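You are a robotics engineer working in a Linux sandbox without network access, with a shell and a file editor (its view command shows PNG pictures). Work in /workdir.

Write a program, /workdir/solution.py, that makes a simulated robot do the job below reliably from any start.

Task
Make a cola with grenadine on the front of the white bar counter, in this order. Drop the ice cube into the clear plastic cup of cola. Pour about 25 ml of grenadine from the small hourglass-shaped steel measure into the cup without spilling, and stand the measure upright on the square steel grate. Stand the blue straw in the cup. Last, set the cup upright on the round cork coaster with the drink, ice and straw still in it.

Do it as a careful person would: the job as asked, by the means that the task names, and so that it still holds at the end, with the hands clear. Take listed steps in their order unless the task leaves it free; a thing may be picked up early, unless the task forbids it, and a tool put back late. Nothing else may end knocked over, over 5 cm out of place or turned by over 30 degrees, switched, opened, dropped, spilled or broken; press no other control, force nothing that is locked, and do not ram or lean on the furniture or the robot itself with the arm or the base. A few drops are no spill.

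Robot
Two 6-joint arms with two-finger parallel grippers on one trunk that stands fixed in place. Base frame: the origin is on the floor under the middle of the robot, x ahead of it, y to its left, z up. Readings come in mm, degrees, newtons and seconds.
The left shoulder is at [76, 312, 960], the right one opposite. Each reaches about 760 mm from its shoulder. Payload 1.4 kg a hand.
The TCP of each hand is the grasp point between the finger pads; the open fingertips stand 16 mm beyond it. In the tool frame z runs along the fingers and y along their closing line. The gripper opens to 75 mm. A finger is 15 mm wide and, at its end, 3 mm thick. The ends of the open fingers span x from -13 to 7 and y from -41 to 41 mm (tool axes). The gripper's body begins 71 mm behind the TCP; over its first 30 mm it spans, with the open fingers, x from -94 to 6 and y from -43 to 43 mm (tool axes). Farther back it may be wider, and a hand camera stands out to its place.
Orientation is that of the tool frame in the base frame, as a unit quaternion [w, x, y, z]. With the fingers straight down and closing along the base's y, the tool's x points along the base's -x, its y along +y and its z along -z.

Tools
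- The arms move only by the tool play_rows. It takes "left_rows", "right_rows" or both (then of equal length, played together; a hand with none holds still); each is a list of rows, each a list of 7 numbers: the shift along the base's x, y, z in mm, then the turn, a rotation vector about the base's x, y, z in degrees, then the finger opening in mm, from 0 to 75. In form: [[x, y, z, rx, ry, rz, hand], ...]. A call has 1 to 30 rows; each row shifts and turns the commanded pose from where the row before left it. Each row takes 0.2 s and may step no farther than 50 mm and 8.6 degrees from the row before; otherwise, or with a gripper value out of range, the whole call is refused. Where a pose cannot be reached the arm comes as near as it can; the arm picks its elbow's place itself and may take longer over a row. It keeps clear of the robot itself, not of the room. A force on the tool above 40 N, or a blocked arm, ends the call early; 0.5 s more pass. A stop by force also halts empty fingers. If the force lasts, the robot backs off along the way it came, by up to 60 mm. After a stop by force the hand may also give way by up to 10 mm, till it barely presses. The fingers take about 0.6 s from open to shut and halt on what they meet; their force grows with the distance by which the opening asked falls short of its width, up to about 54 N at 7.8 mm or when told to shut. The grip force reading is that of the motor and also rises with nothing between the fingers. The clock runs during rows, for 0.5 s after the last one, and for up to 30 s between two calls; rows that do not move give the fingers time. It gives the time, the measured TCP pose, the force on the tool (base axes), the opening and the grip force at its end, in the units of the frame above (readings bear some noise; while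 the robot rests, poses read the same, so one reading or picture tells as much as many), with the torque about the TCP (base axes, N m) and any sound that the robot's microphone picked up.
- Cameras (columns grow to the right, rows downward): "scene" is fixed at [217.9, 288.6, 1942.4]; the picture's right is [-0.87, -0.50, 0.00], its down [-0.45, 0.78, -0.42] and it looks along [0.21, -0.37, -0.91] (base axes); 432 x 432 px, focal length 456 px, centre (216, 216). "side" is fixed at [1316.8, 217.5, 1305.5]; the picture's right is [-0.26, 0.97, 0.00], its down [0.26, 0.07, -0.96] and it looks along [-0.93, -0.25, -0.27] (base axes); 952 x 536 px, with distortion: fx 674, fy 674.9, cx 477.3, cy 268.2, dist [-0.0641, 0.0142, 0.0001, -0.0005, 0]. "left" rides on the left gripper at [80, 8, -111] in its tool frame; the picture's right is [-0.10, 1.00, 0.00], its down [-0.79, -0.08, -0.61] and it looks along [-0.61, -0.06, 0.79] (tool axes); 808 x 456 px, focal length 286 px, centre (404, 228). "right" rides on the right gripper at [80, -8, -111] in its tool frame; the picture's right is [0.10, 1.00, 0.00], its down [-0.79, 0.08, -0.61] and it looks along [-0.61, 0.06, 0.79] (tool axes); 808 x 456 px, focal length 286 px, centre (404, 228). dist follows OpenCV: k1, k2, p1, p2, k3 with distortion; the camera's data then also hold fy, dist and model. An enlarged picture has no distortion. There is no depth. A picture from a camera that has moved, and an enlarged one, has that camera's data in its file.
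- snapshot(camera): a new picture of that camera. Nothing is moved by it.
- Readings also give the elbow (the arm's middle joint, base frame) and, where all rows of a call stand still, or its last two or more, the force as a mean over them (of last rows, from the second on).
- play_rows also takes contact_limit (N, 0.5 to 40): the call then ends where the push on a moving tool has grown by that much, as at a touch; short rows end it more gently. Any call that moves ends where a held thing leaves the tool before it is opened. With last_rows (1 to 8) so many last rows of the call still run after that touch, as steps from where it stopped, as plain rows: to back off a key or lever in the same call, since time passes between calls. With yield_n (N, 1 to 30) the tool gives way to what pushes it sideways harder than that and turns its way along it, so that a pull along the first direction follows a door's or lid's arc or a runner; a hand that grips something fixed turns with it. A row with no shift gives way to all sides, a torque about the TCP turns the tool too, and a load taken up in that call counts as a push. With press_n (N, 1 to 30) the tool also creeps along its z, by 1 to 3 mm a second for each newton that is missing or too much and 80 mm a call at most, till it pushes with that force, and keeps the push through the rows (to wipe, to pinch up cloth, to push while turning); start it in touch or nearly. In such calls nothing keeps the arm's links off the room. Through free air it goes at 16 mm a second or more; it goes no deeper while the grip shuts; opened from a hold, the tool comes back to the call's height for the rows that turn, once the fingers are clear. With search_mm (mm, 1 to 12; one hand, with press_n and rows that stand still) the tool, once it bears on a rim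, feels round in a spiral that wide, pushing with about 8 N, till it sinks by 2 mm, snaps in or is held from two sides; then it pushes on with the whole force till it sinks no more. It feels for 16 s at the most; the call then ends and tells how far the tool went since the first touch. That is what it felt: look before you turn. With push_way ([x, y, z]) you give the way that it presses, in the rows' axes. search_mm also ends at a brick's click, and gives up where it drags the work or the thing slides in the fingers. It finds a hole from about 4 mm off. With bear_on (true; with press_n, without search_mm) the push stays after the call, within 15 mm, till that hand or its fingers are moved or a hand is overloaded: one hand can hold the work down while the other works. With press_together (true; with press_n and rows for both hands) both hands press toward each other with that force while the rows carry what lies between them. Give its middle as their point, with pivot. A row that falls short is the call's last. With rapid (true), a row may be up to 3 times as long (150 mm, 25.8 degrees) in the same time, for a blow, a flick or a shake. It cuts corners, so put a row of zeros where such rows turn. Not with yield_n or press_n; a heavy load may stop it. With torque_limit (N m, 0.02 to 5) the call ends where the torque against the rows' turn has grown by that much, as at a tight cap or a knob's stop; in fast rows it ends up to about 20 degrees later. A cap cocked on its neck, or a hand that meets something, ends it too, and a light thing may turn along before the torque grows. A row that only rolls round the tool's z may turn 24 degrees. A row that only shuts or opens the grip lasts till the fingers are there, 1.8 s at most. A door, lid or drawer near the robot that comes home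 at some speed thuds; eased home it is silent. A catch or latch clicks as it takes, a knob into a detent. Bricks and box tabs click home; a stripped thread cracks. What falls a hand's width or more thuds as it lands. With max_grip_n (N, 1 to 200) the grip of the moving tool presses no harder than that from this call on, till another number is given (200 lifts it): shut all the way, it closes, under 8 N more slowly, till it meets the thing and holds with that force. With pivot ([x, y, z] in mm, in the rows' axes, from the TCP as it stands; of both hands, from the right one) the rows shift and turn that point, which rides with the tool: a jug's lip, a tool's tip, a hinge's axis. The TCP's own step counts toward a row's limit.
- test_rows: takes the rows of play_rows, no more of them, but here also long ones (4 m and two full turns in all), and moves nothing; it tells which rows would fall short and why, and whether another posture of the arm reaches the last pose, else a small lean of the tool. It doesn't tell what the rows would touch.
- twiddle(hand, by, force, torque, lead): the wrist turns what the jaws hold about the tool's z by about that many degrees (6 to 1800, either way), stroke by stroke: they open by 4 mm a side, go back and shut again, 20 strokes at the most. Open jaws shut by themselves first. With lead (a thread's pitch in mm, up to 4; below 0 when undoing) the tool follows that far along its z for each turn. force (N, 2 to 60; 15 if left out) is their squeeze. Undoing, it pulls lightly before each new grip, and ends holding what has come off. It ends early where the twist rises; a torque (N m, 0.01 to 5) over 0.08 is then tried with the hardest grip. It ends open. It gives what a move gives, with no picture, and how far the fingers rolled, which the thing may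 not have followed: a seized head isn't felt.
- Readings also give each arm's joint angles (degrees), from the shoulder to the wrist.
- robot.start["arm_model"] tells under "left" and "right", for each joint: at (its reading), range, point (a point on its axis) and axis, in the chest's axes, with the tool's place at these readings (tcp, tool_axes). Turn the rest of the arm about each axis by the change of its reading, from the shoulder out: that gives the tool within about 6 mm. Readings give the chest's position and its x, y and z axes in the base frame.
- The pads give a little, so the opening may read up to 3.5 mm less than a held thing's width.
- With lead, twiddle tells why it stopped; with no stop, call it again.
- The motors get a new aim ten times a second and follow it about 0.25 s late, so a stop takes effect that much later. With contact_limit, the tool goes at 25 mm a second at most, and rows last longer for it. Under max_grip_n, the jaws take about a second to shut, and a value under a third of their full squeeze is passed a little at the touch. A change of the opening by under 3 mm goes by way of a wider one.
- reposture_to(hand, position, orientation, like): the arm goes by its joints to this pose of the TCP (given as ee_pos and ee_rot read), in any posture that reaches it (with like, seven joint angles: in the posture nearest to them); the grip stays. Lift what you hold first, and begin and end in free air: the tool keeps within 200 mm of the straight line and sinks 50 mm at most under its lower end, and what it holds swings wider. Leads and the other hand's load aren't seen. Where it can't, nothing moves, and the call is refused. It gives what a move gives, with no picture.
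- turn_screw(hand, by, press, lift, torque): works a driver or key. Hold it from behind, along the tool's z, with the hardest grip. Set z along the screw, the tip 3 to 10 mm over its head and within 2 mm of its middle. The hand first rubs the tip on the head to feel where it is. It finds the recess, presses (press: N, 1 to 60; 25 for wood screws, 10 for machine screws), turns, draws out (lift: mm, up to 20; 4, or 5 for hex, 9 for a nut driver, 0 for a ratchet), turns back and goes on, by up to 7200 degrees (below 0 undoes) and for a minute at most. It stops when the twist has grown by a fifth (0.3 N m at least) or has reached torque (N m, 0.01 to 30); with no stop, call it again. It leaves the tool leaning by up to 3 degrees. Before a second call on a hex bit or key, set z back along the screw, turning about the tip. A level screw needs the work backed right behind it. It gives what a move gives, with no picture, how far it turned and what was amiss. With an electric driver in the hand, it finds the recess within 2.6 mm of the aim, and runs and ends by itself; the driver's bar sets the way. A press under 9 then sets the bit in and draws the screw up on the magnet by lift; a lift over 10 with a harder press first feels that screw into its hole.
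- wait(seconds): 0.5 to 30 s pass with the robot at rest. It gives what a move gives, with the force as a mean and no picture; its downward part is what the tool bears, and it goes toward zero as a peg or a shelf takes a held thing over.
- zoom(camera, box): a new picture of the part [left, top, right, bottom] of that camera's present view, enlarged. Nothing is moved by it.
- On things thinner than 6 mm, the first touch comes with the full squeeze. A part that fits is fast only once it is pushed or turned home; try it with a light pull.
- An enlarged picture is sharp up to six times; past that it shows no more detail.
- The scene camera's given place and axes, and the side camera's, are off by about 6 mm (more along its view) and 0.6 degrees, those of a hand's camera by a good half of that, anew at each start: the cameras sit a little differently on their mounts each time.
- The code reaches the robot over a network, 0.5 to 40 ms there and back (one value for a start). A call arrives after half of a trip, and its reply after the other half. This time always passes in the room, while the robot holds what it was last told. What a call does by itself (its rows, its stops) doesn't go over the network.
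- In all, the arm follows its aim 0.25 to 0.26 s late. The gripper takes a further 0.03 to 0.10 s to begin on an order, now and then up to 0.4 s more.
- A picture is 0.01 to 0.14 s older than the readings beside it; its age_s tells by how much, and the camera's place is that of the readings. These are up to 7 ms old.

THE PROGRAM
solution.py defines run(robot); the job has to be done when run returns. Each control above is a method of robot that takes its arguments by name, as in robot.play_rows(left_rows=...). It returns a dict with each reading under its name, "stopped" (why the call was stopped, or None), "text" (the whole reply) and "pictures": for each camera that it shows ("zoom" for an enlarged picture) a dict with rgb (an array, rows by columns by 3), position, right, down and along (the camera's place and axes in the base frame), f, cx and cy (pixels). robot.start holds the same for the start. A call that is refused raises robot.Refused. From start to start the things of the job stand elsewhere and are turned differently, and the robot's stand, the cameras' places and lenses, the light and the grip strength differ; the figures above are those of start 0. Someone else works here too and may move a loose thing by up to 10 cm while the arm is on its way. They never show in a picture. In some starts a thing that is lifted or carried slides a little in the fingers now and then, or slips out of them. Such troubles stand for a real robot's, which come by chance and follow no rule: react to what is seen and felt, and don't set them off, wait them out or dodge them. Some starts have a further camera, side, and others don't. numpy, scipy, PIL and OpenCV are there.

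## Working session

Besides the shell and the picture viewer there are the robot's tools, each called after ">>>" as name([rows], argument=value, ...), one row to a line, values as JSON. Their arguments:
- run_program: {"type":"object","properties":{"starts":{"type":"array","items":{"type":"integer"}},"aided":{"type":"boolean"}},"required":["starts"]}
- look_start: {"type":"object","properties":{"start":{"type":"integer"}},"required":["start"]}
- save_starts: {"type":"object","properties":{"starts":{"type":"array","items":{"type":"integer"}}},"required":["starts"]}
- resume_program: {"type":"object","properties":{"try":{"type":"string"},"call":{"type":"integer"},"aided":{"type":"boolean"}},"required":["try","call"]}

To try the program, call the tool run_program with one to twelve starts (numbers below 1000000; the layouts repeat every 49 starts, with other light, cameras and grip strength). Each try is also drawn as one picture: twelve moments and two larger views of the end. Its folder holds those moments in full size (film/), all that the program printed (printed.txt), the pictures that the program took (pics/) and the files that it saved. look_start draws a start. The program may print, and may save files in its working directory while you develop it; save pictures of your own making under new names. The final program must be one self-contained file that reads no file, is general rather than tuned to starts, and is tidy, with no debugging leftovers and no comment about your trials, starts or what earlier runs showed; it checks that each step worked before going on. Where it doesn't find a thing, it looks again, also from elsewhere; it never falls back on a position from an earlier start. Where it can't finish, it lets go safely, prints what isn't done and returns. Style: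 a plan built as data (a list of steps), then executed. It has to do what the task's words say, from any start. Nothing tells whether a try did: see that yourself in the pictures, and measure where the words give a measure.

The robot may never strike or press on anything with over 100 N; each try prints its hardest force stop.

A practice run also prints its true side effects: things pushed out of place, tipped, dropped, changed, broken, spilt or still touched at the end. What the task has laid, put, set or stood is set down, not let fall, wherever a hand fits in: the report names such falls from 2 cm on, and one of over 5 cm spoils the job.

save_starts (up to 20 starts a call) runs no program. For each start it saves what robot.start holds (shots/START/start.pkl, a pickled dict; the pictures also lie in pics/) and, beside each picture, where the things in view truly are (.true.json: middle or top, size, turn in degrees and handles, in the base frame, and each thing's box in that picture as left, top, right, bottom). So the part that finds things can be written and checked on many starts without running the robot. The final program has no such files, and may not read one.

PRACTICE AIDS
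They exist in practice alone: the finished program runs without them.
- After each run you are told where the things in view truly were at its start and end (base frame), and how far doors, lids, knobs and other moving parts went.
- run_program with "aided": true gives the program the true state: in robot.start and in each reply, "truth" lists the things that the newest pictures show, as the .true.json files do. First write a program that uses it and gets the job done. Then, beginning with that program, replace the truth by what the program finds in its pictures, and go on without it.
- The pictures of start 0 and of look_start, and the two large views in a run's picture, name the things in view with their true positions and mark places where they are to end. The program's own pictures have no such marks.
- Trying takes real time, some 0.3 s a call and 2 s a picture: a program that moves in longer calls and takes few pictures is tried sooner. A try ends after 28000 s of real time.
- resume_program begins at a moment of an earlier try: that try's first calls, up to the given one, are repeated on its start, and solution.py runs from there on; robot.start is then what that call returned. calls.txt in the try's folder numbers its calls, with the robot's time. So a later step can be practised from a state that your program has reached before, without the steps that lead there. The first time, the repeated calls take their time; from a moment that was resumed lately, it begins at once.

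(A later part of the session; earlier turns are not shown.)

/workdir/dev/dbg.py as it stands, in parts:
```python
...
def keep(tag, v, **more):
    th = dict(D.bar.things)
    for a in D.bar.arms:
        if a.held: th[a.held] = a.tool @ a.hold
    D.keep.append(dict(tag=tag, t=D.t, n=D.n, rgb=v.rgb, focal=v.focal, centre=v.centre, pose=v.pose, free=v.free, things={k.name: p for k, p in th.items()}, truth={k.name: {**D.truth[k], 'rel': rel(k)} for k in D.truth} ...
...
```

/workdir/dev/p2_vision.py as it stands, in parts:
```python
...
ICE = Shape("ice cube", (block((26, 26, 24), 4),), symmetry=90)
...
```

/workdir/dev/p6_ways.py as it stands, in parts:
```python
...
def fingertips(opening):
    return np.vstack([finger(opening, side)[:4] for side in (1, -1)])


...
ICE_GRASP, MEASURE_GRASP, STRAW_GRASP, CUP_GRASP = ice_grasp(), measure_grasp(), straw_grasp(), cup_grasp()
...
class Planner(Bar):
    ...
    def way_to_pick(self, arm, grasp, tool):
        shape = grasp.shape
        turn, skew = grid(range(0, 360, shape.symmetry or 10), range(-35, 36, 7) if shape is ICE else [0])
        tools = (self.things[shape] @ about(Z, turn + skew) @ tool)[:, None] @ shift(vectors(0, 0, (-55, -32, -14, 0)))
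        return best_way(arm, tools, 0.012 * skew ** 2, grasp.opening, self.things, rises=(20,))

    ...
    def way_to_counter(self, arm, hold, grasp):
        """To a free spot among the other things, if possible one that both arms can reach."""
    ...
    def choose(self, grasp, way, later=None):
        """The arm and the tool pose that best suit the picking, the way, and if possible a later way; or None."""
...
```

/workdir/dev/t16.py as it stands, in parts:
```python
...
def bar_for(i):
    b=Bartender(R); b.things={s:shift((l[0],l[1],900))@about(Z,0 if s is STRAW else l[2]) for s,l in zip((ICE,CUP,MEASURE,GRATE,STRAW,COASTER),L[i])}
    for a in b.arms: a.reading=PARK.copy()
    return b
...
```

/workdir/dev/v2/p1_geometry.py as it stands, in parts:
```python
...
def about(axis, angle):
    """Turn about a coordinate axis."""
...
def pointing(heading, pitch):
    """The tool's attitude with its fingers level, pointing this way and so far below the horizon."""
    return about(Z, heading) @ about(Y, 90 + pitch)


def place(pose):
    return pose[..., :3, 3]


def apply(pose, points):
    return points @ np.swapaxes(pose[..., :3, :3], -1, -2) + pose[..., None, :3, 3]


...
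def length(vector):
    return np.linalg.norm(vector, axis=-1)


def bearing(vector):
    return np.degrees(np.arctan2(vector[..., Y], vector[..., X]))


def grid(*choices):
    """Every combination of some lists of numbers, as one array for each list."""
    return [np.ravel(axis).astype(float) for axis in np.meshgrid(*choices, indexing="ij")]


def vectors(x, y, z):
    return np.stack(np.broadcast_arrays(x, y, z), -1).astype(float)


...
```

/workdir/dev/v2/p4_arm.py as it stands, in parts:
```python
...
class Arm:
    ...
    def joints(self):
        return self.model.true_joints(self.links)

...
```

```bash
cd /workdir/dev; cat p7_task.py dbg.py x1.py
```

```text
# ---------------------------------------------------------------- handling

class Bartender(Planner):
    """Picks things up and puts them where they belong."""

    def __init__(self, robot):
        super().__init__(robot)
        self.levels = {}        # of the drink, before a thing went into it
        self.poured_at = 0      # the tilt of the last pour

    def holder(self, shape):
        return next((arm for arm in self.arms if arm.held is shape), None)

    def search(self, shape):
        """Find a thing that has got lost."""
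        self.loose.append(shape)
        try:
            self.survey()
        except Setback:
            self.loose.remove(shape)
            raise

    def needed(self, way, purpose):
        if way is None:
            raise Setback(f"no hand can {purpose} from here")
        return way

    def look(self, arm):
        """A picture from a hand, which also corrects its calibration and its hold."""
        view = arm.look()
        self.sight(arm, view)
        if arm.grasp and arm.grasp.slack:
            pose, score = fit([view], arm.held, arm.tool @ arm.hold, arm.grasp.slack, pivot=arm.tool, caution=0.015)
            if score > self.LEAST_HAND_SCORE[arm.held]:
                arm.hold = np.linalg.inv(arm.tool) @ pose
        return view

    def sight_up(self, arm, shape):
        """Make sure of a thing's place as a hand comes up to it. The hand may have to make way for that."""
        view = self.look(arm)
        if not any([self.refit(shape), self.refit(shape, view)]):
            self.step_aside(arm, shape)
            self.watch(shape)

    def pick(self, grasp, arm, tool):
        shape, purpose = grasp.shape, f"pick up the {grasp.shape.name}"
        arm.opening = grasp.opening
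        for stop in (0, 2):
            arm.travel(self.needed(self.way_to_pick(arm, grasp, tool), purpose).joints[stop], self.things)
            self.sight_up(arm, shape)
        way = self.needed(self.way_to_pick(arm, grasp, tool), purpose)
        if length(way.joints[2] - arm.joints) > 4:
            arm.travel(way.joints[2], self.things)
        if shape is STRAW:
            arm.follow(way.joints[3:-1], GENTLE)
            arm.lower(way.joints[-1])
        else:
            arm.follow(way.joints[3:], GENTLE)
            arm.settle(way.joints[-1])
        arm.grip(0, grasp.force)
        if not grasp.holds(arm.width):
            arm.grip(grasp.opening)
            raise Setback(f"the fingers missed the {shape.name}")
        missed = np.linalg.inv(arm.tool) @ arm.chain.tool(way.joints[-1])
        missed[Y, 3] = 0
        arm.grasp, arm.hold = grasp, missed @ np.linalg.inv(tool)
        self.lift_out(shape)
        arm.follow(raised(arm.joints, np.array([15, 30])), GENTLE)
        if grasp.slack:
            self.look(arm)

    def lift_out(self, shape):
        del self.things[shape]
        if shape in self.loose:
            self.loose.remove(shape)
        if shape is CUP:
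            self.things.pop(STRAW, None)

    def release(self, arm, opening):
        self.things[arm.held] = arm.tool @ arm.hold
        arm.grasp, arm.droop = None, np.zeros(6)
        arm.grip(opening)
        arm.withdraw(self.things)

    def set_down(self, arm, way):
        grasp = arm.grasp
        arm.travel(way.joints[0], self.things)
        arm.lower(way.joints[-1])
        foot = place(arm.tool @ arm.hold)
        self.release(arm, grasp.opening)
        self.things[grasp.shape] = arm.chain.tool(way.joints[-1]) @ arm.hold
        self.things[grasp.shape][:2, 3] = foot[:2]
        self.park()

    def put_on_counter(self, arm):
        shape = arm.held
        self.set_down(arm, self.needed(self.way_to_counter(arm, arm.hold, arm.grasp), f"put the {shape.name} down"))
        self.loose.append(shape)

    def fetch(self, grasp, way, later=None):
        """Get a thing into a hand that can go a way with it, changing hands by way of the counter if need be."""
        def to_counter(arm, hold):
            return self.way_to_counter(arm, hold, grasp)

        for _ in range(3):
            if not self.holder(grasp.shape):
                if grasp.shape not in self.things:
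                    self.search(grasp.shape)
                for shape in self.loose:
                    self.watch(shape)
                choice = self.choose(grasp, way, later) or self.choose(grasp, to_counter)
                self.pick(grasp, *self.needed(choice, f"pick up the {grasp.shape.name}"))
            arm = self.holder(grasp.shape)
            if way(arm, arm.hold):
                return arm
            self.put_on_counter(arm)
        raise Setback(f"no hand gets the {grasp.shape.name} to its place")

    def bring(self, grasp, target, way, later=None):
        """Fetch a thing and hold it where a way begins, with the target freshly seen. Gives the arm and the way."""
        arm, purpose = self.fetch(grasp, way, later), f"reach the {target.name}"
        arm.travel(way(arm, arm.hold).joints[0], self.things)
        self.sight_up(arm, target)
        final = self.needed(way(arm, arm.hold), purpose)
        if length(final.joints[0] - arm.joints) > 1:
            arm.travel(final.joints[0], self.things)
        return arm, final

    def drink(self):
        """Look into the cup."""
        self.park()
        view = self.close_up(apply(self.things[CUP], cone((CUP_LIP, 0), (75, 135))))
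        self.watch(CUP, view)
        return Drink(view, self.things[CUP])

    def drop_ice(self):
        if ICE not in self.levels:
            self.levels[ICE] = self.drink().level()
        arm, way = self.bring(ICE_GRASP, CUP, self.way_to_drop_ice)
        arm.settle(way.joints[0])
        arm.follow(way.joints[1:], GENTLE)
        arm.grasp = None
        arm.grip(38)
        arm.follow(way.joints[::-1], STEADY)

    def ice_is_in(self):
        if ICE in self.things or self.holder(ICE):
            return False
        drink = self.drink()
        self.levels[MEASURE] = drink.level()
        return drink.ice()[1] > 60 or self.levels[MEASURE] > self.levels[ICE] + 2.5

    def pour(self):
        arm, way = self.bring(MEASURE_GRASP, CUP, self.way_to_pour, self.way_to_grate)
        arm.settle(way.joints[0])
        arm.follow(way.joints[1:], (7, 2.4))
        self.robot.wait(seconds=3)
        self.poured_at = self.tilt
        arm.follow(way.joints[::-1], STEADY)
        self.robot.wait(seconds=1)

    def dose_is_in(self):
        """Measure the dose by the drink's level. If it is short, the next pour goes steeper."""
        if not self.poured_at:
            return False
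        dose = (self.drink().level() - self.levels[MEASURE]) * Drink.ML_PER_MM
        print(f"The drink has risen by about {dose:.0f} ml.")
        self.tilt = min(self.poured_at + (DOSE - dose) / ML_PER_DEGREE, POUR[-1, 0])
        return dose > DOSE - 5 or self.poured_at == POUR[-1, 0] and dose > DOSE / 2

    def stand_measure(self):
        self.set_down(*self.bring(MEASURE_GRASP, GRATE, self.way_to_grate))

    def stands_on(self, shape, base, reach):
        """Whether a thing is seen upright within so many mm of the middle of a base."""
        if shape not in self.things or shape in self.loose:
            return False
        if not self.refit(shape):
            del self.things[shape]
            return False
        if base in self.loose:
            self.loose.remove(base)
        return np.abs(place(np.linalg.inv(self.things[base]) @ self.things[shape])[:2]).max() < reach

    def measure_is_on_grate(self):
        return self.stands_on(MEASURE, GRATE, 52)

    def insert_straw(self):
        if not self.holder(STRAW):
            self.ice_spot = self.drink().ice()[0]
        arm, way = self.bring(STRAW_GRASP, CUP, self.way_to_insert)
        arm.settle(way.joints[0])
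        arm.follow(way.joints[1:-1], GENTLE)
        arm.lower(way.joints[-1])
        self.release(arm, 24)

    def straw_is_in(self):
        if STRAW in self.loose or self.holder(STRAW):
            return False
        pose = self.drink().straw()
        self.things.pop(STRAW, None)
        if pose is not None:
            self.things[STRAW] = pose
        return pose is not None

    def serve(self):
        self.set_down(*self.bring(CUP_GRASP, COASTER, self.way_to_coaster))

    def cup_is_on_coaster(self):
        return self.stands_on(CUP, COASTER, 15)

    def recover(self):
        """After a setback: get the hands clear and look at everything anew."""
        for arm in self.arms:
            if arm.grasp and not arm.grasp.holds(arm.width):
                arm.grasp = None
            if not arm.grasp and np.abs(arm.joints[1:] - PARK[1:]).max() > 8:
                arm.withdraw(self.things)
        self.survey()

    def let_go(self):
        for arm in self.arms:
            with suppress(Setback):
                if arm.grasp:
                    self.put_on_counter(arm)
        with suppress(Setback):
            self.park()


# -------------------------------------------------------------------- plan

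@dataclass(frozen=True)
class Step:
    words: str
    action: Callable
    done: Callable


PLAN = [
    Step("raise the arms", Bartender.unfold, Bartender.arms_are_raised),
    Step("find the things", Bartender.survey, Bartender.things_are_found),
    Step("calibrate the arms", Bartender.calibrate_arms, Bartender.arms_are_calibrated),
    Step("drop the ice cube into the cup", Bartender.drop_ice, Bartender.ice_is_in),
    Step("pour the grenadine into the cup", Bartender.pour, Bartender.dose_is_in),
    Step("stand the measure on the grate", Bartender.stand_measure, Bartender.measure_is_on_grate),
    Step("stand the straw in the cup", Bartender.insert_straw, Bartender.straw_is_in),
    Step("set the cup on the coaster", Bartender.serve, Bartender.cup_is_on_coaster),
    Step("have the straw in the served cup", Bartender.insert_straw, Bartender.straw_is_in),
]
ATTEMPTS = 4


def carry_out(bar, step):
    """Tells whether the step has worked."""
    for attempt in range(ATTEMPTS):
        try:
            if attempt:
                bar.recover()
            if step.done(bar):
                return True
            step.action(bar)
            if step.done(bar):
                return True
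            raise Setback("it hasn't worked")
        except (Setback, bar.robot.Refused) as setback:
            print(f"Trying to {step.words}: {setback}.")
    return False


def run(robot):
    bar = Bartender(robot)
    for index, step in enumerate(PLAN):
        if not carry_out(bar, step):
            bar.let_go()
            print("Not done: " + "; ".join(rest.words for rest in PLAN[index:]) + ".")
            return
    print("The drink stands on the coaster.")


# ======== dev instrumentation (not part of the final program)
import pickle, time, traceback, io, sys
np.set_printoptions(precision=1, suppress=True, linewidth=200)
_N = {'ice cube': ICE, 'clear plastic cup': CUP, 'spirit measure': MEASURE, 'drip tray grate': GRATE, 'paper straw': STRAW, 'coaster': COASTER}
class D:
    truth = {}; t = 0; bar = None; n = 0; side = False; robot = None; keep = []; told = {}; sidepic = None; moves = []; resume = None; calibrated = False; W = None; log = open('log.txt', 'w')
def say(*a): print(f'[{D.t:.0f}]', *a, file=D.log, flush=True)
def tell(*a): say(*a); print(f'[{D.t:.0f}]', *a)
class Proxy:
    def __init__(s, r): s._r = r; s.start = r.start; s.Refused = r.Refused; s.calls = 0; s._note(r.start)
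    def _note(s, r):
        D.t = r.get('time', D.t)
        for t in r.get('truth') or []:
            k = _N.get(t['name'])
            if not k: continue
            D.truth[k] = t; old = D.told.setdefault(k, t)
            held = D.bar and any(a.held is k or (a.held is CUP and k in (ICE, STRAW)) for a in D.bar.arms)
            if held or (k is ICE and D.bar and ICE not in D.bar.loose): D.told[k] = t
            elif length(np.subtract(t['centre'], old['centre'])) > 2.5:
                say('  MOVED', k.name, np.subtract(t['centre'], old['centre']), 'tilt', t.get('tilt'), 'hands', [int(length(place(a.tool) - old['centre'])) for a in D.bar.arms] if D.bar else '', 'call', s.calls); D.told[k] = t
        for k, v in r.items():
            if 'out of reach' in k or 'sound' in k or 'heard' in k or 'micro' in k: say('  reply', k[:40], str(v)[:150])
        if r.get('stopped'): tell('  STOPPED', r['stopped'])
        return r
    def __getattr__(s, name):
        f = getattr(s._r, name)
        def g(**k): s.calls += 1; return s._note(f(**k))
        return g
def rel(k):
    "true centre of k in the frame the program uses"
    t = D.truth.get(k)
    if not t: return None
    c = np.array(t['centre'])
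    return c + (np.r_[np.r_[c[:2] - D.W[0], 1] @ D.W[1], 0] if D.W else 0)
def align():
    ks = [k for k in D.bar.things if k in D.truth and k is not STRAW and length(place(D.bar.things[k])[:2] - D.truth[k]['centre'][:2]) < 15]
    if len(ks) < 3: return
    A = np.array([[*D.truth[k]['centre'][:2], 1] for k in ks]); B = np.array([place(D.bar.things[k])[:2] for k in ks]) - A[:, :2]
    m = A[:, :2].mean(0); D.W = m, np.linalg.lstsq(np.vstack([np.c_[A[:, :2] - m, A[:, 2]], [[40, 0, 0], [0, 40, 0]]]), np.vstack([B, np.zeros((2, 2))]), rcond=None)[0]
def centre(k, pose): return apply(pose, UP[None] * k.height / 2)[0]
def err(k, pose):
    if k not in D.truth: return k.name
    ax = X if k is STRAW else Z
    return f"{k.name} est-true {centre(k, pose) - rel(k)} tilt {np.degrees(np.arccos(min(1, abs(pose[Z, ax])))):.0f}/{D.truth[k].get('tilt')}"
def savepic(tag, view, marks=()):
    im = view.rgb.copy()
    for k, p in marks:
        for u in np.nan_to_num(view.project(apply(p, k.outline(view, p)[0])))[::2]: cv2.circle(im, (int(u[0] + .5), int(u[1] + .5)), 0 if len(im) < 440 else 1, (0, 255, 0), -1)
    D.n += 1; cv2.imwrite(f'd{D.n:03d}_{tag}.jpg', im[..., ::-1]); return D.n
def keep(tag, v, **more):
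    th = dict(D.bar.things)
    for a in D.bar.arms:
        if a.held: th[a.held] = a.tool @ a.hold
    D.keep.append(dict(tag=tag, t=D.t, n=D.n, rgb=v.rgb, focal=v.focal, centre=v.centre, pose=v.pose, free=v.free, things={k.name: p for k, p in th.items()}, truth={k.name: {**D.truth[k], 'rel': rel(k)} for k in D.truth}, **more))
def side(tag, point, half=110):
    if not D.side or not D.sidepic: return
    p = D.sidepic; v = View(p, camera_pose(p)); h = half * v.focal / length(point - place(v.pose))
    u = np.clip(v.project(np.array(point)[None])[0], (1.8 * h, h), np.array(p['rgb'].shape[1::-1]) - (1.8 * h, h))
    z = D.robot.zoom(camera='side', box=[int(u[0] - 1.77 * h), int(u[1] - h), int(u[0] + 1.77 * h), int(u[1] + h)])['pictures']['zoom']
    savepic('side_' + tag, View(z, camera_pose(z))); D.keep.append(dict(tag='side_' + tag, t=D.t, pic=z, truth={k.name: t for k, t in D.truth.items()}))
def wrap(owner, name):
    def deco(f):
        old = owner[name] if isinstance(owner, dict) else getattr(owner, name)
        new = lambda *a, **k: f(old, *a, **k)
        owner.__setitem__(name, new) if isinstance(owner, dict) else setattr(owner, name, new)
    return deco
@wrap(Bar, '__init__')
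def _(old, s, r): old(s, r); D.bar = s; D.sidepic = r.start['pictures'].get('side')
@wrap(Bar, 'sight')
def _(old, s, arm, view, *a):
    t0 = arm.tool; view.score = 0; n = len(arm.model.sightings); old(s, arm, view, *a)
    if D.calibrated:
        say('sight %.2f' % view.score, *(('chi %.1f' % length(arm.model.misfits[-1]), difference(arm.tool, t0)[:3]) if len(arm.model.sightings) > n else ()))
        keep('hand', view, side=arm.side, tool=arm.tool, held=arm.held and arm.held.name)
@wrap(Bar, 'close_up')
def _(old, s, *a): v = old(s, *a); keep('scene', v); return v
@wrap(Bar, 'mosaic')
def _(old, s):
    v = old(s); say('mosaic')
    if D.calibrated: keep('mosaic', v); savepic('mosaic', v)
    return v
_infind = []
@wrap(TopView, 'find')
def _(old, s, shape, *a):
    _infind.append(1); r = old(s, shape, *a); _infind.pop(); say('find %.2f' % r[1], err(shape, r[0])); return r
@wrap(globals(), 'fit')
def _(old, views, shape, pose, *a, **k):
    r = old(views, shape, pose, *a, **k)
    if not _infind and shape is not TIPS: say('held' if k.get('pivot') is not None else 'fit', 'scene' if views[0].rgb.shape[1] == 432 else 'hand', '%.2f' % r[1], difference(r[0], pose), err(shape, r[0]), 'pic', [savepic('fit', v, [(shape, r[0])]) for v in views])
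    return r
@wrap(Arm, 'steer')
def _(old, s, w, **k):
    pre = dict(q0=s.reading, lead0=s.lead, droop=s.droop); old(s, w, **k)
    D.moves.append(dict(**pre, side=s.side, held=s.held and s.held.name, goal=s.model.readings(w), cmd=s.nominal.solve(s.aim), q=s.reading, err=difference(s.tool, s.chain.tool(w[-1])), t=D.t, **k))
@wrap(Arm, 'settle')
def _(old, s, joints, *a):
    c = D.robot.calls; e0 = place(s.tool) - place(s.chain.tool(joints)); old(s, joints, *a); e = place(s.tool) - place(s.chain.tool(joints))
    say('settle', e0, '->', e, D.robot.calls - c)
@wrap(Arm, 'lower')
def _(old, s, joints):
    c = D.robot.calls; h = old(s, joints); say('lower', difference(s.tool, s.chain.tool(joints)), D.robot.calls - c, 'z', D.truth.get(s.held, {}).get('foot_top_z')); return h
@wrap(Arm, 'grip')
def _(old, s, opening, *a):
    t0 = s.tool; h = s.held
    if opening == 0: side('pre', place(s.tool))
    old(s, opening, *a); say('grip', opening, s.side, s.width, 'tcp', place(s.tool), 'shifted', difference(s.tool, t0)[:3], 'q', np.round(s.reading))
@wrap(Bartender, 'pick')
def _(old, s, g, arm, tool):
    say('pick', g.shape.name, arm.side, 'pitch %.0f' % np.degrees(np.arcsin(-tool[2, 2])), place(tool)); old(s, g, arm, tool); side('held', place(arm.tool) - 20 * UP); say('picked call', D.robot.calls, err(arm.held, arm.tool @ arm.hold))
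@wrap(Bartender, 'release')
def _(old, s, arm, *a):
    k = arm.held; side('release', place(arm.tool) - 40 * UP); say('release w', arm.width, err(k, arm.tool @ arm.hold), 'z', D.truth.get(k, {}).get('foot_top_z')); old(s, arm, *a); say('released', D.truth.get(k))
class Pk(pickle.Pickler):
    def persistent_id(s, o):
        if o is D.robot: return 'robot'
        if isinstance(o, (Shape, Grasp)): return next(k for k, v in globals().items() if v is o)
        if isinstance(o, type) and o.__name__ in globals() and globals()[o.__name__] is o and o.__module__ == Bar.__module__: return o.__name__
class Upk(pickle.Unpickler):
    def persistent_load(s, k): return D.robot if k == 'robot' else globals()[k]
def checkpoint(name):
    for v in (D.bar.overview, D.bar.landmarks.scene): v._fields = {}; v.__dict__.pop('logs', None)
    Pk(open(f'state_{name}.pkl', 'wb')).dump((D.bar, D.W, D.sidepic, D.robot.calls)); say('CHECKPOINT', name, 'call', D.robot.calls)
@wrap(globals(), 'carry_out')
def _(old, bar, step):
    i = PLAN.index(step)
    if i > 2: checkpoint(i)
    t0 = time.time(); r = old(bar, step); say('==', step.words, r, 'real %.0f' % (time.time() - t0))
    if i == 2:
        D.calibrated = True; align()
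        for a in bar.arms: say('cal', a.side, a.model.values[:6], a.model.values[12:18], 'chi', length(a.model.misfits))
    if i in (3, 4, 6, 7) and CUP in bar.things: side('cup', place(bar.things[CUP]) + (41 if i < 6 else 70) * UP, 55 if i < 6 else 90)
    return r
@wrap(Setback, '__init__')
def _(old, s, *a): say('SETBACK', *a); old(s, *a)
_run = run
def _resumed(bar, i):
    for step in PLAN[i:]:
        if not carry_out(bar, step): return
def run(robot):
    D.robot = Proxy(robot); t0 = time.time()
    try:
        if D.resume:
            D.bar, D.W, D.sidepic, D.robot.calls = Upk(open(D.resume[0], 'rb')).load(); D.calibrated = True; _resumed(D.bar, D.resume[1])
        else: _run(D.robot)
    except Exception: traceback.print_exc(file=sys.stdout)
    tell('calls', D.robot.calls, 'real %.0f' % (time.time() - t0), 'cpu %.0f' % time.process_time())
    pickle.dump(D.keep, open('keep.pkl', 'wb')); pickle.dump(D.moves, open('moves.pkl', 'wb'))
D.side = True
@wrap(Bartender, 'bring')
def _(old, s, g, *a):
    r = old(s, g, *a); checkpoint('bring_' + g.shape.name.split()[0] + '_' + a[0].name); say('brought', err(g.shape, r[0].tool @ r[0].hold), 'cost %.1f' % r[1].cost); return r
@wrap(Arm, 'follow')
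def _(old, s, path, pace):
    old(s, path, pace)
    if pace == (7, 2.4): side('pour', place(D.bar.things[CUP]) + 80 * UP, 100); savepic('pour', s.look()); tell('pour', err(MEASURE, s.tool @ s.hold), s.width)
@wrap(Drink, 'level')
def _(old, s): r = old(s); say('level', r, 'pic', savepic('drink', s.view)); return r
@wrap(Drink, 'ice')
def _(old, s): r = old(s); say('ice', r, np.subtract(D.truth[ICE]['centre'], D.truth[CUP]['centre']) if D.truth else ''); return r
@wrap(Drink, 'straw')
def _(old, s): r = old(s); say('straw %.2f' % s.straw_score, r is not None and err(STRAW, r), 'pic', savepic('drink', s.view, [] if r is None else [(STRAW, r)])); return r
```

```bash
cd /workdir/dev; cat lib.py t16.py t28.py t31.py level.py tile.py; ls ../runs | tail -20
```

```text
import glob,pickle,time,sys
for _f in sorted(glob.glob('/workdir/dev/p[0-9]_*.py')): exec(compile(open(_f).read(),_f,'exec'))
np.set_printoptions(precision=2,suppress=True,linewidth=200)
NAMES={ICE:'ice cube',CUP:'clear plastic cup',MEASURE:'spirit measure',GRATE:'drip tray grate',STRAW:'paper straw',COASTER:'coaster'}
def mosaics():
    for d,rgb,f,c,M,th in pickle.load(open('/workdir/dev/mos.pkl','rb')):
        yield d,View(dict(rgb=rgb,f=f,cx=c[0]+.5,cy=c[1]+.5),M),th
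def draw(v,shape,pose,im=None,col=(0,255,0)):
    im=v.rgb.copy() if im is None else im
    for u in np.nan_to_num(v.project(apply(pose,shape.outline(v,pose)[0]))): cv2.circle(im,(int(round(u[0])),int(round(u[1]))),0,col,-1)
    return im
def sheet(ims,cols,f='/workdir/dev/a.png'):
    ims=list(ims); h=max(i.shape[0] for i in ims); w=max(i.shape[1] for i in ims)
    ims=[np.pad(i,((0,h-i.shape[0]),(0,w-i.shape[1]),(0,0))) for i in ims]; ims+=[ims[0]*0]*(-len(ims)%cols)
    cv2.imwrite(f,np.vstack([np.hstack(ims[i:i+cols]) for i in range(0,len(ims),cols)])[...,::-1])
from lib import *
# offline planning on all layouts
L=np.load('layouts.npy'); st=pickle.load(open('../shots/0/start.pkl','rb'))
class R: start=st
def bar_for(i):
    b=Bartender(R); b.things={s:shift((l[0],l[1],900))@about(Z,0 if s is STRAW else l[2]) for s,l in zip((ICE,CUP,MEASURE,GRATE,STRAW,COASTER),L[i])}
    for a in b.arms: a.reading=PARK.copy()
    return b
def plan(b,g,way,later,held,out):
    for _ in range(3):
        if held is None:
            held=b.choose(g,way,later) or b.choose(g,lambda a,h:b.way_to_counter(a,h,g))
            if not held: out.append('FAILpick'); return
            out.append(f"{g.shape.name[:2]}:{held[0].side[0]}{np.degrees(np.arcsin(-held[1][2,2])):.0f}/{b.way_to_pick(held[0],g,held[1]).cost:.0f}+{g.costs[np.argmin(np.abs(g.tools-held[1]).sum((1,2)))]:.0f}")
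        arm,tool=held; hold=np.linalg.inv(tool); w=way(arm,hold)
        if w: out.append('>%.0f'%w.cost); return held
        b.things.pop(g.shape); w=b.way_to_counter(arm,hold,g)
        if not w: out.append('FAILrelay'); return
        b.things[g.shape]=arm.chain.tool(w.joints[-1])@hold; out.append(f'RELAY{place(b.things[g.shape])[:2].astype(int)}'); held=None
    out.append('FAIL')
if __name__=='__main__':
  for i in eval(sys.argv[1]):
    b=bar_for(i); out=[]; t0=time.time(); only=sys.argv[2] if len(sys.argv)>2 else 'imsc'
    if 'i' in only: plan(b,ICE_GRASP,b.way_to_drop_ice,None,None,out)
    b.things.pop(ICE,0)
    if 'm' in only:
        h=plan(b,MEASURE_GRASP,b.way_to_pour,b.way_to_grate,None,out)
        if h: plan(b,MEASURE_GRASP,b.way_to_grate,None,h,out)
    b.things[MEASURE]=shift((0,0,14))@b.things[GRATE]
    if 's' in only: plan(b,STRAW_GRASP,b.way_to_insert,None,None,out)
    b.things.pop(STRAW,0)
    if 'c' in only: plan(b,CUP_GRASP,b.way_to_coaster,None,None,out)
    print(i,*out,'%.0fs'%(time.time()-t0),flush=True)
from t16 import *
def way_to_drag(self, arm, far):
    heading, pitch, roll, aside = grid(range(-30, 31, 10), (18, 23, 28, 34), range(-90, 91, 15), range(-40, 41, 20))
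    cube = place(self.things[ICE]); out = bearing(cube - arm.chain.root)
    tools = pointing(out + heading, pitch) @ about(Z, roll)
    tips = apply(tools, np.array([[1.0, 0, 15]]))[:, 0]
    low = apply(tools, fingertips(0)[[0,1,2,3,4,5,6,7]])[..., Z].min(1)
    tools[:, :3, 3] = cube + apply(about(Z, out), np.array([[3.0, 0, 0]]))[0] - tips * (1, 1, 0) + vectors(0, 0, ICE.height - low)
    pull = apply(about(Z, out + aside), np.array([[-far, 0.0, 0]]))
    seq = shift(pull * np.array([0, 0.33, 0.67, 1])[:, None]) @ tools[:, None]
    return best_way(arm, seq, 0.1*np.abs(aside)+0.2*(34-pitch), 0, self.without(ICE), rises=(20,))
for i in (39,24,46,33):
    b=bar_for(i)
    for arm in b.arms:
        for far in (30,50,70,90):
            w=way_to_drag(b,arm,far)
            if w:
                old=b.things[ICE]; b.things[ICE]=shift(place(arm.chain.tool(w.joints[-1]))-place(arm.chain.tool(w.joints[1])))@old
                out=[]; plan(b,ICE_GRASP,b.way_to_drop_ice,None,None,out)
                print(i,arm.side,far,'%.1f'%w.cost,np.round(w.joints[1]),place(b.things[ICE]),out); b.things[ICE]=old
from t16 import *
for i in (1,11,9,31,43):
  b=bar_for(i); b.things.pop(ICE)
  for arm in b.arms:
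    for tool in MEASURE_GRASP.tools[:4]:
        hold=np.linalg.inv(tool); row=[]
        for A in (38,48,58,68,78,90):
          for sw in (0,.25,.5):
            tilts=np.linspace(0,64,6); past,over=(np.interp(tilts,POUR[:,0],POUR[:,c]) for c in (1,2))
            heading,aside,swirl=grid(range(-60,61,4),(A,-A),(sw,)); cup=place(b.things[CUP])
            toward=(bearing(cup-arm.chain.root)+heading+aside)[:,None]+np.outer(swirl*aside,tilts/tilts[-1]); facing=bearing(tool[:3,Z])
            m=(shift(cup)@about(Z,toward)@shift(vectors(past,0,CUP_HEIGHT+over))@about(Y,tilts)@shift((-MEASURE_RIM,0,-MEASURE_HEIGHT))@about(Z,-aside-facing)[:,None])
            q=arm.chain.solve(m@tool); r=arm.room(q).min(1); row.append(int(r.max()))
        if max(row)>0: print(i,arm.side,int(np.degrees(np.arcsin(-tool[2,2]))+.5),np.array(row).reshape(-1,3).tolist())
from lib import *
def level(pic,centre,show=None):
    "cola level from a side zoom: fit the cup, then find the front edge of the liquid"
    v=View(pic,camera_pose(pic)); p=shift((*centre[:2],centre[2]-41))
    c=place(v.pose)-place(p); az=bearing(c); p=p@about(Z,az)
    p,s=fit([v],CUP,p,(0.01,10,10,0,0,0)); p,s=fit([v],CUP,p,(3,2,2,0,0,0))
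    zs=np.arange(3,45,.1); an=np.radians(np.linspace(-55,55,60)); r=(CUP_FOOT-.5+(CUP_WALL-CUP_FOOT)*zs/81)[:,None]
    pts=np.stack([r*np.cos(an),r*np.sin(an),zs[:,None]+0*an],-1)
    prof=np.median(sample(blur(v.logs.mean(2),.8),v.project(apply(p,pts.reshape(-1,3))).reshape(len(zs),-1,2)),1)
    g=np.gradient(cv2.GaussianBlur(prof[:,None],(0,0),3)[:,0]); 
    return p,s,zs,prof,g,v
def vol(z): 
    r0=CUP_FOOT-.7; r=r0+(CUP_WALL-CUP_FOOT)*z/81; return np.pi*z*(r0*r0+r0*r+r*r)/3/1000
if __name__=='__main__':
    K=pickle.load(open(sys.argv[1],'rb')); ims=[]
    for i,k in enumerate(K):
        if k['tag'] in sys.argv[2:]:
            p,s,zs,prof,g,v=level(k['pic'],k['truth']['cup']['centre']); top=[j for j in np.argsort(-g) if 0<j<len(g)-1 and g[j]>=max(g[j-1],g[j+1])][:2]
            print(i,k['tag'],'fit %.2f'%s,[(round(float(zs[j]),1),round(float(g[j]*100),1),round(float(vol(zs[j])),1)) for j in top])
            im=draw(v,CUP,p); z=zs[top[0]]
            for u in v.project(apply(p,ring(CUP_FOOT-.5+(CUP_WALL-CUP_FOOT)*z/81,z))): cv2.circle(im,(int(u[0]+.5),int(u[1]+.5)),1,(255,0,0),-1)
            ims.append(im[:,200:750])
    sheet(ims[:2]+ims[-2:],4)
import sys
from PIL import Image, ImageDraw
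# usage: tile.py out cols scale files...
out=sys.argv[1]; cols=int(sys.argv[2]); sc=float(sys.argv[3]); ims=[]
for f in sys.argv[4:]:
    im=Image.open(f).convert('RGB')
    if sc>20: k=sc/im.width
    else: k=sc
    im=im.resize((int(im.width*k),int(im.height*k)),Image.LANCZOS)
    ImageDraw.Draw(im).text((3,3),'/'.join(f.split('/')[-3:]),fill=(255,255,0)); ims.append(im)
w=max(i.width for i in ims);h=max(i.height for i in ims)
M=Image.new('RGB',(w*cols,h*((len(ims)+cols-1)//cols)))
for k,i in enumerate(ims): M.paste(i,(k%cols*w,k//cols*h))
M.save(out)
009_start113
009_start114
009_start116
009_start122
009_start127
009_start131
009_start132
009_start135
009_start137
009_start139
009_start142
009_start143
010_start0
011_start0
012_start0
012_start1
013_start0
014_start16
014_start46
014_start50
```

```bash
cd /workdir/dev; for r in 013_start0 014_start50 014_start16; do echo $r; python level.py ../runs/$r/keep.pkl side_cup; grep -E "level|pour " ../runs/$r/log.txt; cat ../runs/$r/printed.txt | tail -20; done
```

```text
013_start0
13 side_cup fit 0.76 [(14.0, 3.7, 37.3), (37.8, 0.8, 110.6)]
33 side_cup fit 0.80 [(23.6, 4.1, 65.3), (41.9, 1.1, 124.6)]
47 side_cup fit 0.73 [(24.1, 3.6, 66.8), (42.0, 0.6, 124.9)]
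60 side_cup fit 0.72 [(24.1, 3.6, 66.8), (33.6, 0.7, 96.7)]
[151] pour measure est-true [-1.6 -2.3  1.4] tilt 59/64 42.0
[163] == pour the grenadine into the cup True real 266
The drink stands on the coaster.
[275] calls 173 real 1046 cpu 51
014_start50
13 side_cup fit 0.71 [(14.0, 3.8, 37.3), (25.7, 1.6, 71.7)]
69 side_cup fit 0.75 [(23.7, 3.9, 65.6), (36.0, 0.8, 104.6)]
87 side_cup fit 0.78 [(23.6, 3.0, 65.3), (30.2, 0.5, 85.8)]
99 side_cup fit 0.77 [(23.6, 3.5, 65.3), (30.3, 1.8, 86.1)]
[81] level 11.75 pic 2
[120] level 15.5 pic 15
[317] pour measure est-true [-2.4 -1.  -0.1] tilt 64/64 40.1
[342] level 24.75 pic 76
[342] == pour the grenadine into the cup True real 1332
Trying to pour the grenadine into the cup: the measure is not where it was.
Trying to pour the grenadine into the cup: the cup is not where it was.
Trying to pour the grenadine into the cup: no hand can reach the cup from here.
[317] pour measure est-true [-2.4 -1.  -0.1] tilt 64/64 40.1
The drink has risen by about 22 ml.
The drink stands on the coaster.
[471] calls 291 real 1868 cpu 80
014_start16
13 side_cup fit 0.78 [(13.6, 2.5, 36.2), (43.5, 0.6, 130.1)]
40 side_cup fit 0.77 [(24.1, 2.4, 66.8), (38.6, 0.4, 113.3)]
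70 side_cup fit 0.74 [(24.4, 1.9, 67.7), (35.6, 0.4, 103.3)]
83 side_cup fit 0.71 [(24.2, 2.1, 67.1), (36.7, 0.7, 106.9)]
[80] level 14.25 pic 2
[118] level 19.0 pic 15
[195] pour measure est-true [-0.3  0.3 -1.3] tilt 64/66 40.5
[218] level 28.25 pic 45
[218] == pour the grenadine into the cup True real 664
[195] pour measure est-true [-0.3  0.3 -1.3] tilt 64/66 40.5
The drink has risen by about 22 ml.
The drink stands on the coaster.
[387] calls 233 real 1583 cpu 73
```

```bash
cd /workdir/dev; for r in 010_start0 011_start0 012_start0 012_start1; do echo $r; ls ../runs/$r | head -30 | tr '\n' ' '; echo; python - <<E
import pickle
try:
    K=pickle.load(open('../runs/$r/keep.pkl','rb')); print([k['tag'] for k in K if 'side' in k['tag']])
except Exception as e: print(e)
E
done; python level.py ../runs/011_start0/keep.pkl side_cup; grep -E "pour|level" ../runs/011_start0/*.txt | head -20; cat x2.py
```

```text
010_start0
calls.txt d001_side_cup.jpg d002_scene.jpg d003_side_cup.jpg d004_scene.jpg d005_hand.jpg d006_fit.jpg d007_hand.jpg d008_fit.jpg d009_side_pre.jpg d010_side_held.jpg d011_hand.jpg d012_side_release.jpg d013_side_cup.jpg d014_scene.jpg d015_hand.jpg d016_fit.jpg d017_hand.jpg d018_fit.jpg d019_side_pre.jpg d020_side_held.jpg d021_hand.jpg d022_side_pour.jpg d023_side_pour.jpg d024_side_pour.jpg d025_side_pour.jpg d026_side_pour.jpg d027_side_pour.jpg d028_side_pour.jpg d029_hand.jpg 
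['side_cup', 'side_cup', 'side_pre', 'side_held', 'side_release', 'side_cup', 'side_pre', 'side_held', 'side_pour', 'side_pour', 'side_pour', 'side_pour', 'side_pour', 'side_pour', 'side_pour', 'side_release']
011_start0
calls.txt film film.png keep.pkl pics printed.txt solution.py 
[]
012_start0
calls.txt film film.png fr.pkl keep.pkl pics printed.txt solution.py 
[]
012_start1
calls.txt film film.png fr.pkl keep.pkl pics printed.txt solution.py 
[]
def _run(robot):
    b=Bar(robot); b.unfold(); A=b.arms; log=[]; rng=np.random.default_rng(1)
    def go(tag,cs):
        rows={}
        for a,c in zip(A,cs):
            aims=a.nominal.tool(c); st=difference(aims,np.concatenate([a.aim[None],aims[:-1]]))
            rows[a.side+'_rows']=[[*map(float,s),75.] for s in st]; a.aim=aims[-1]
        r=robot.play_rows(**rows)
        for a,c in zip(A,cs):
            a.take(r); log.append(dict(tag=tag,side=a.side,cmd=c,q=a.reading,stated=a.stated,f=r[a.side+'_contact_force'],t=r['time']))
    def ramp(c0,c1,n,ease=True):
        s=np.minimum(np.minimum(np.arange(n),np.arange(n)[::-1])+.5,3) if ease else np.ones(n)
        return c0+np.outer(np.cumsum(s)/s.sum(),c1-c0)
    for qs in (([-20,24,84,1,90,0],[-20,10,85,65,100,20]),([-25,45,50,45,80,-30],[-25,48,50,10,70,40])):
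        qs=np.array(qs,float); cur=[a.nominal.solve(a.aim) for a in A]
        go('travel',[ramp(c,q,24) for c,q in zip(cur,qs)]); cur=qs.copy()
        for d in [.3]*6+[-.3]*12+[.3]*8:
            cur=cur+d*np.array([.5,1,1,1,1,1]); go('sweep',cur[:,None])
        for n,size in [(1,1.5)]*5+[(3,2)]*5+[(7,5)]*5:
            new=qs+rng.uniform(-1,1,(2,6))*size
            if n==1: new=cur+rng.choice([-1,1],(2,6))*rng.uniform(.5,1.5,(2,6))
            go(f'r{n}',[ramp(c,q,n,n>3) for c,q in zip(cur,new)]); cur=new
    pickle.dump(log,open('fr.pkl','wb'))Traceback (most recent call last):
  File "/workdir/dev/level.py", line 23, in <module>
    sheet(ims[:2]+ims[-2:],4)
    ~~~~~^^^^^^^^^^^^^^^^^^^^
  File "/workdir/dev/lib.py", line 13, in sheet
    ims=list(ims); h=max(i.shape[0] for i in ims); w=max(i.shape[1] for i in ims)
                     ~~~^^^^^^^^^^^^^^^^^^^^^^^^^
ValueError: max() iterable argument is empty
```

```bash
cd /workdir/dev; rm -f a.png; python level.py ../runs/010_start0/keep.pkl side_cup side_pour side_release; grep -E "pour|level|spil" ../runs/010_start0/printed.txt | head -20
```

```text
6 side_cup fit 0.77 [(33.2, 3.1, 95.4), (10.4, 2.8, 27.3)]
13 side_cup fit 0.81 [(33.1, 2.7, 95.1), (10.0, 2.7, 26.2)]
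19 side_release fit 0.51 [(33.4, 2.4, 96.1), (10.5, 2.0, 27.6)]
20 side_cup fit 0.78 [(13.7, 3.9, 36.4), (33.5, 0.9, 96.4)]
26 side_pour fit 0.75 [(14.3, 3.4, 38.1), (21.4, 0.7, 58.7)]
27 side_pour fit 0.72 [(15.3, 3.7, 41.0), (34.6, 0.7, 100.0)]
28 side_pour fit 0.71 [(17.0, 3.6, 45.8), (24.6, 0.8, 68.3)]
29 side_pour fit 0.71 [(19.6, 3.6, 53.4), (27.1, 0.8, 76.0)]
30 side_pour fit 0.70 [(22.6, 3.6, 62.3), (30.0, 0.8, 85.1)]
31 side_pour fit 0.68 [(24.6, 3.7, 68.3), (31.9, 0.9, 91.2)]
32 side_pour fit 0.70 [(25.8, 3.7, 72.0), (31.8, 0.9, 90.9)]
34 side_release fit 0.00 [(3.1, 0.0, 7.9), (3.2, 0.0, 8.2)]
[180] pour measure est-true [ 7.7 -1.7  7.1] tilt 13/13 42.0
[185] pour measure est-true [ 8.1 -2.   6.4] tilt 25/25 41.8
[189] pour measure est-true [ 7.8 -2.2  4.5] tilt 36/37 41.8
[194] pour measure est-true [ 8.8 -2.1  3.5] tilt 48/49 41.8
[199] pour measure est-true [ 8.3 -1.   1.9] tilt 60/61 41.7
[203] pour measure est-true [ 8.1 -1.   0.8] tilt 72/73 41.7
[208] pour measure est-true [ 7.2 -0.6 -1.2] tilt 84/85 41.6
```

```bash
cd /workdir/dev; cat > t32.py <<'E'
from t16 import *
def table(opening=54):
    pitch, cant, short, low = grid((27, 30, 33, 36, 40, 46, 54, 62, 72, 82), (0, 10, 20), (0, 5), (3, 8))
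    tools = about(X, cant) @ pointing(0, pitch)
    tools[:, :3, 3] = vectors(-8 * np.cos(np.radians(pitch)) - short, 0, low - apply(tools, fingertips(opening))[..., Z].min(1))
    x, z = grid(np.arange(-29, 7, 2), np.arange(-11, 16, 2))
    pads = [apply(tools, vectors(x, side * 14, z)[x > z - 20]) for side in (1, -1)]
    area = 4 * np.min([((np.abs(pad[..., X]) < 12) & (pad[..., Z] < 23)).sum(1) for pad in pads], 0)
    print(area.reshape(10,-1))
table()
for i in range(49):
    b=bar_for(i); r=min(length((place(b.things[ICE])-a.chain.root)[:2]) for a in b.arms)
    if r<590: continue
    c=b.choose(ICE_GRASP,b.way_to_drop_ice) or b.choose(ICE_GRASP,lambda a,h:b.way_to_counter(a,h,ICE_GRASP))
    if not c: print(i,int(r),None); continue
    arm,tool=c; w=b.way_to_pick(arm,ICE_GRASP,tool); T=np.linalg.inv(b.things[ICE])@arm.chain.tool(w.joints[-1])
    print(i,int(r),arm.side,'pitch %.0f cant %.0f'%(np.degrees(np.arcsin(-tool[2,2])),np.degrees(np.arcsin(tool[2,1]))),place(tool),'skew %.0f'%((bearing(T[:3,Y])+45)%90-45),'cost %.0f'%w.cost,np.round(w.joints[-1]))
E
time python t32.py
```

```text
[[276 200 224 168 152  48 132  48  24   0  24   0]
 [280 192 224 164 144  52 128  52  24   0  24   0]
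 [284 192 228 164 140  48 124  48  20   0  20   0]
 [280 188 228 160 136  48 124  48  20   0  20   0]
 [276 180 224 156 132  44 120  44  24   0  24   0]
 [268 176 228 160 128  40 120  40  24   0  24   0]
 [272 168 240 160 124  48 124  48  24   0  24   0]
 [280 168 260 164 128  56 128  56  24   0  24   0]
 [292 188 288 188 140  64 140  64  32   0  32   0]
 [308 204 332 208 160  76 160  76  48   0  48   0]]
1 605 left pitch 46 cant 0 [-5.56  0.   24.37] skew 0 cost 2 [  2.  53.  48.  41.  67. -26.]
13 629 left pitch 40 cant 0 [-6.13  0.   23.65] skew 0 cost 2 [ 23.  54.  49.  32. 115.  23.]
16 650 left pitch 36 cant 0 [-11.47   0.    23.07] skew 7 cost 14 [  5.  62.  36.  37.  57. -29.]
18 618 left pitch 46 cant 0 [-5.56  0.   19.37] skew -0 cost 2 [-10.  58.  39.  44.  67. -25.]
19 639 right pitch 40 cant 0 [-6.13  0.   23.65] skew 0 cost 2 [ 23.  55.  48.  30.  70. -17.]
24 723 None
25 613 left pitch 46 cant 0 [-5.56  0.   24.37] skew -0 cost 1 [27. 49. 55. 31. 90. -0.]
28 643 left pitch 40 cant 0 [-6.13  0.   18.65] skew -7 cost 1 [30. 61. 38. 31. 94.  3.]
29 605 left pitch 46 cant 0 [-5.56  0.   19.37] skew -0 cost 2 [ 22.  57.  41.  46.  62. -33.]
33 701 left pitch 34 cant -20 [-16.47   0.    27.42] skew -14 cost 7 [ 10.  63.  37.  24. 100.  31.]
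34 654 left pitch 40 cant 0 [-6.13  0.   23.65] skew -21 cost 9 [-4. 58. 44. 29. 81. -7.]
36 648 left pitch 40 cant 0 [-6.13  0.   18.65] skew 0 cost 1 [  7.  56.  48.  28. 103.  11.]
37 617 right pitch 46 cant 0 [-5.56  0.   24.37] skew -7 cost 2 [ 27.  56.  43.  41. 109.  21.]
38 645 right pitch 36 cant 0 [-11.47   0.    23.07] skew -14 cost 18 [ 13.  55.  50.  27.  62. -23.]
39 753 None
43 593 left pitch 46 cant 0 [-5.56  0.   24.37] skew -0 cost 1 [14. 44. 66. 27. 87. -3.]
45 623 left pitch 46 cant 0 [-5.56  0.   24.37] skew 0 cost 1 [ 20.  57.  42.  40.  74. -18.]
46 704 left pitch 33 cant 0 [-16.71   0.    27.58] skew -35 cost 34 [20. 65. 33. 25. 88. -1.]
48 619 left pitch 36 cant 0 [-16.47   0.    18.07] skew 21 cost 23 [ 13.  58.  44.  40.  48. -41.]
real	0m12.456s
user	0m12.520s
sys	0m0.052s
```

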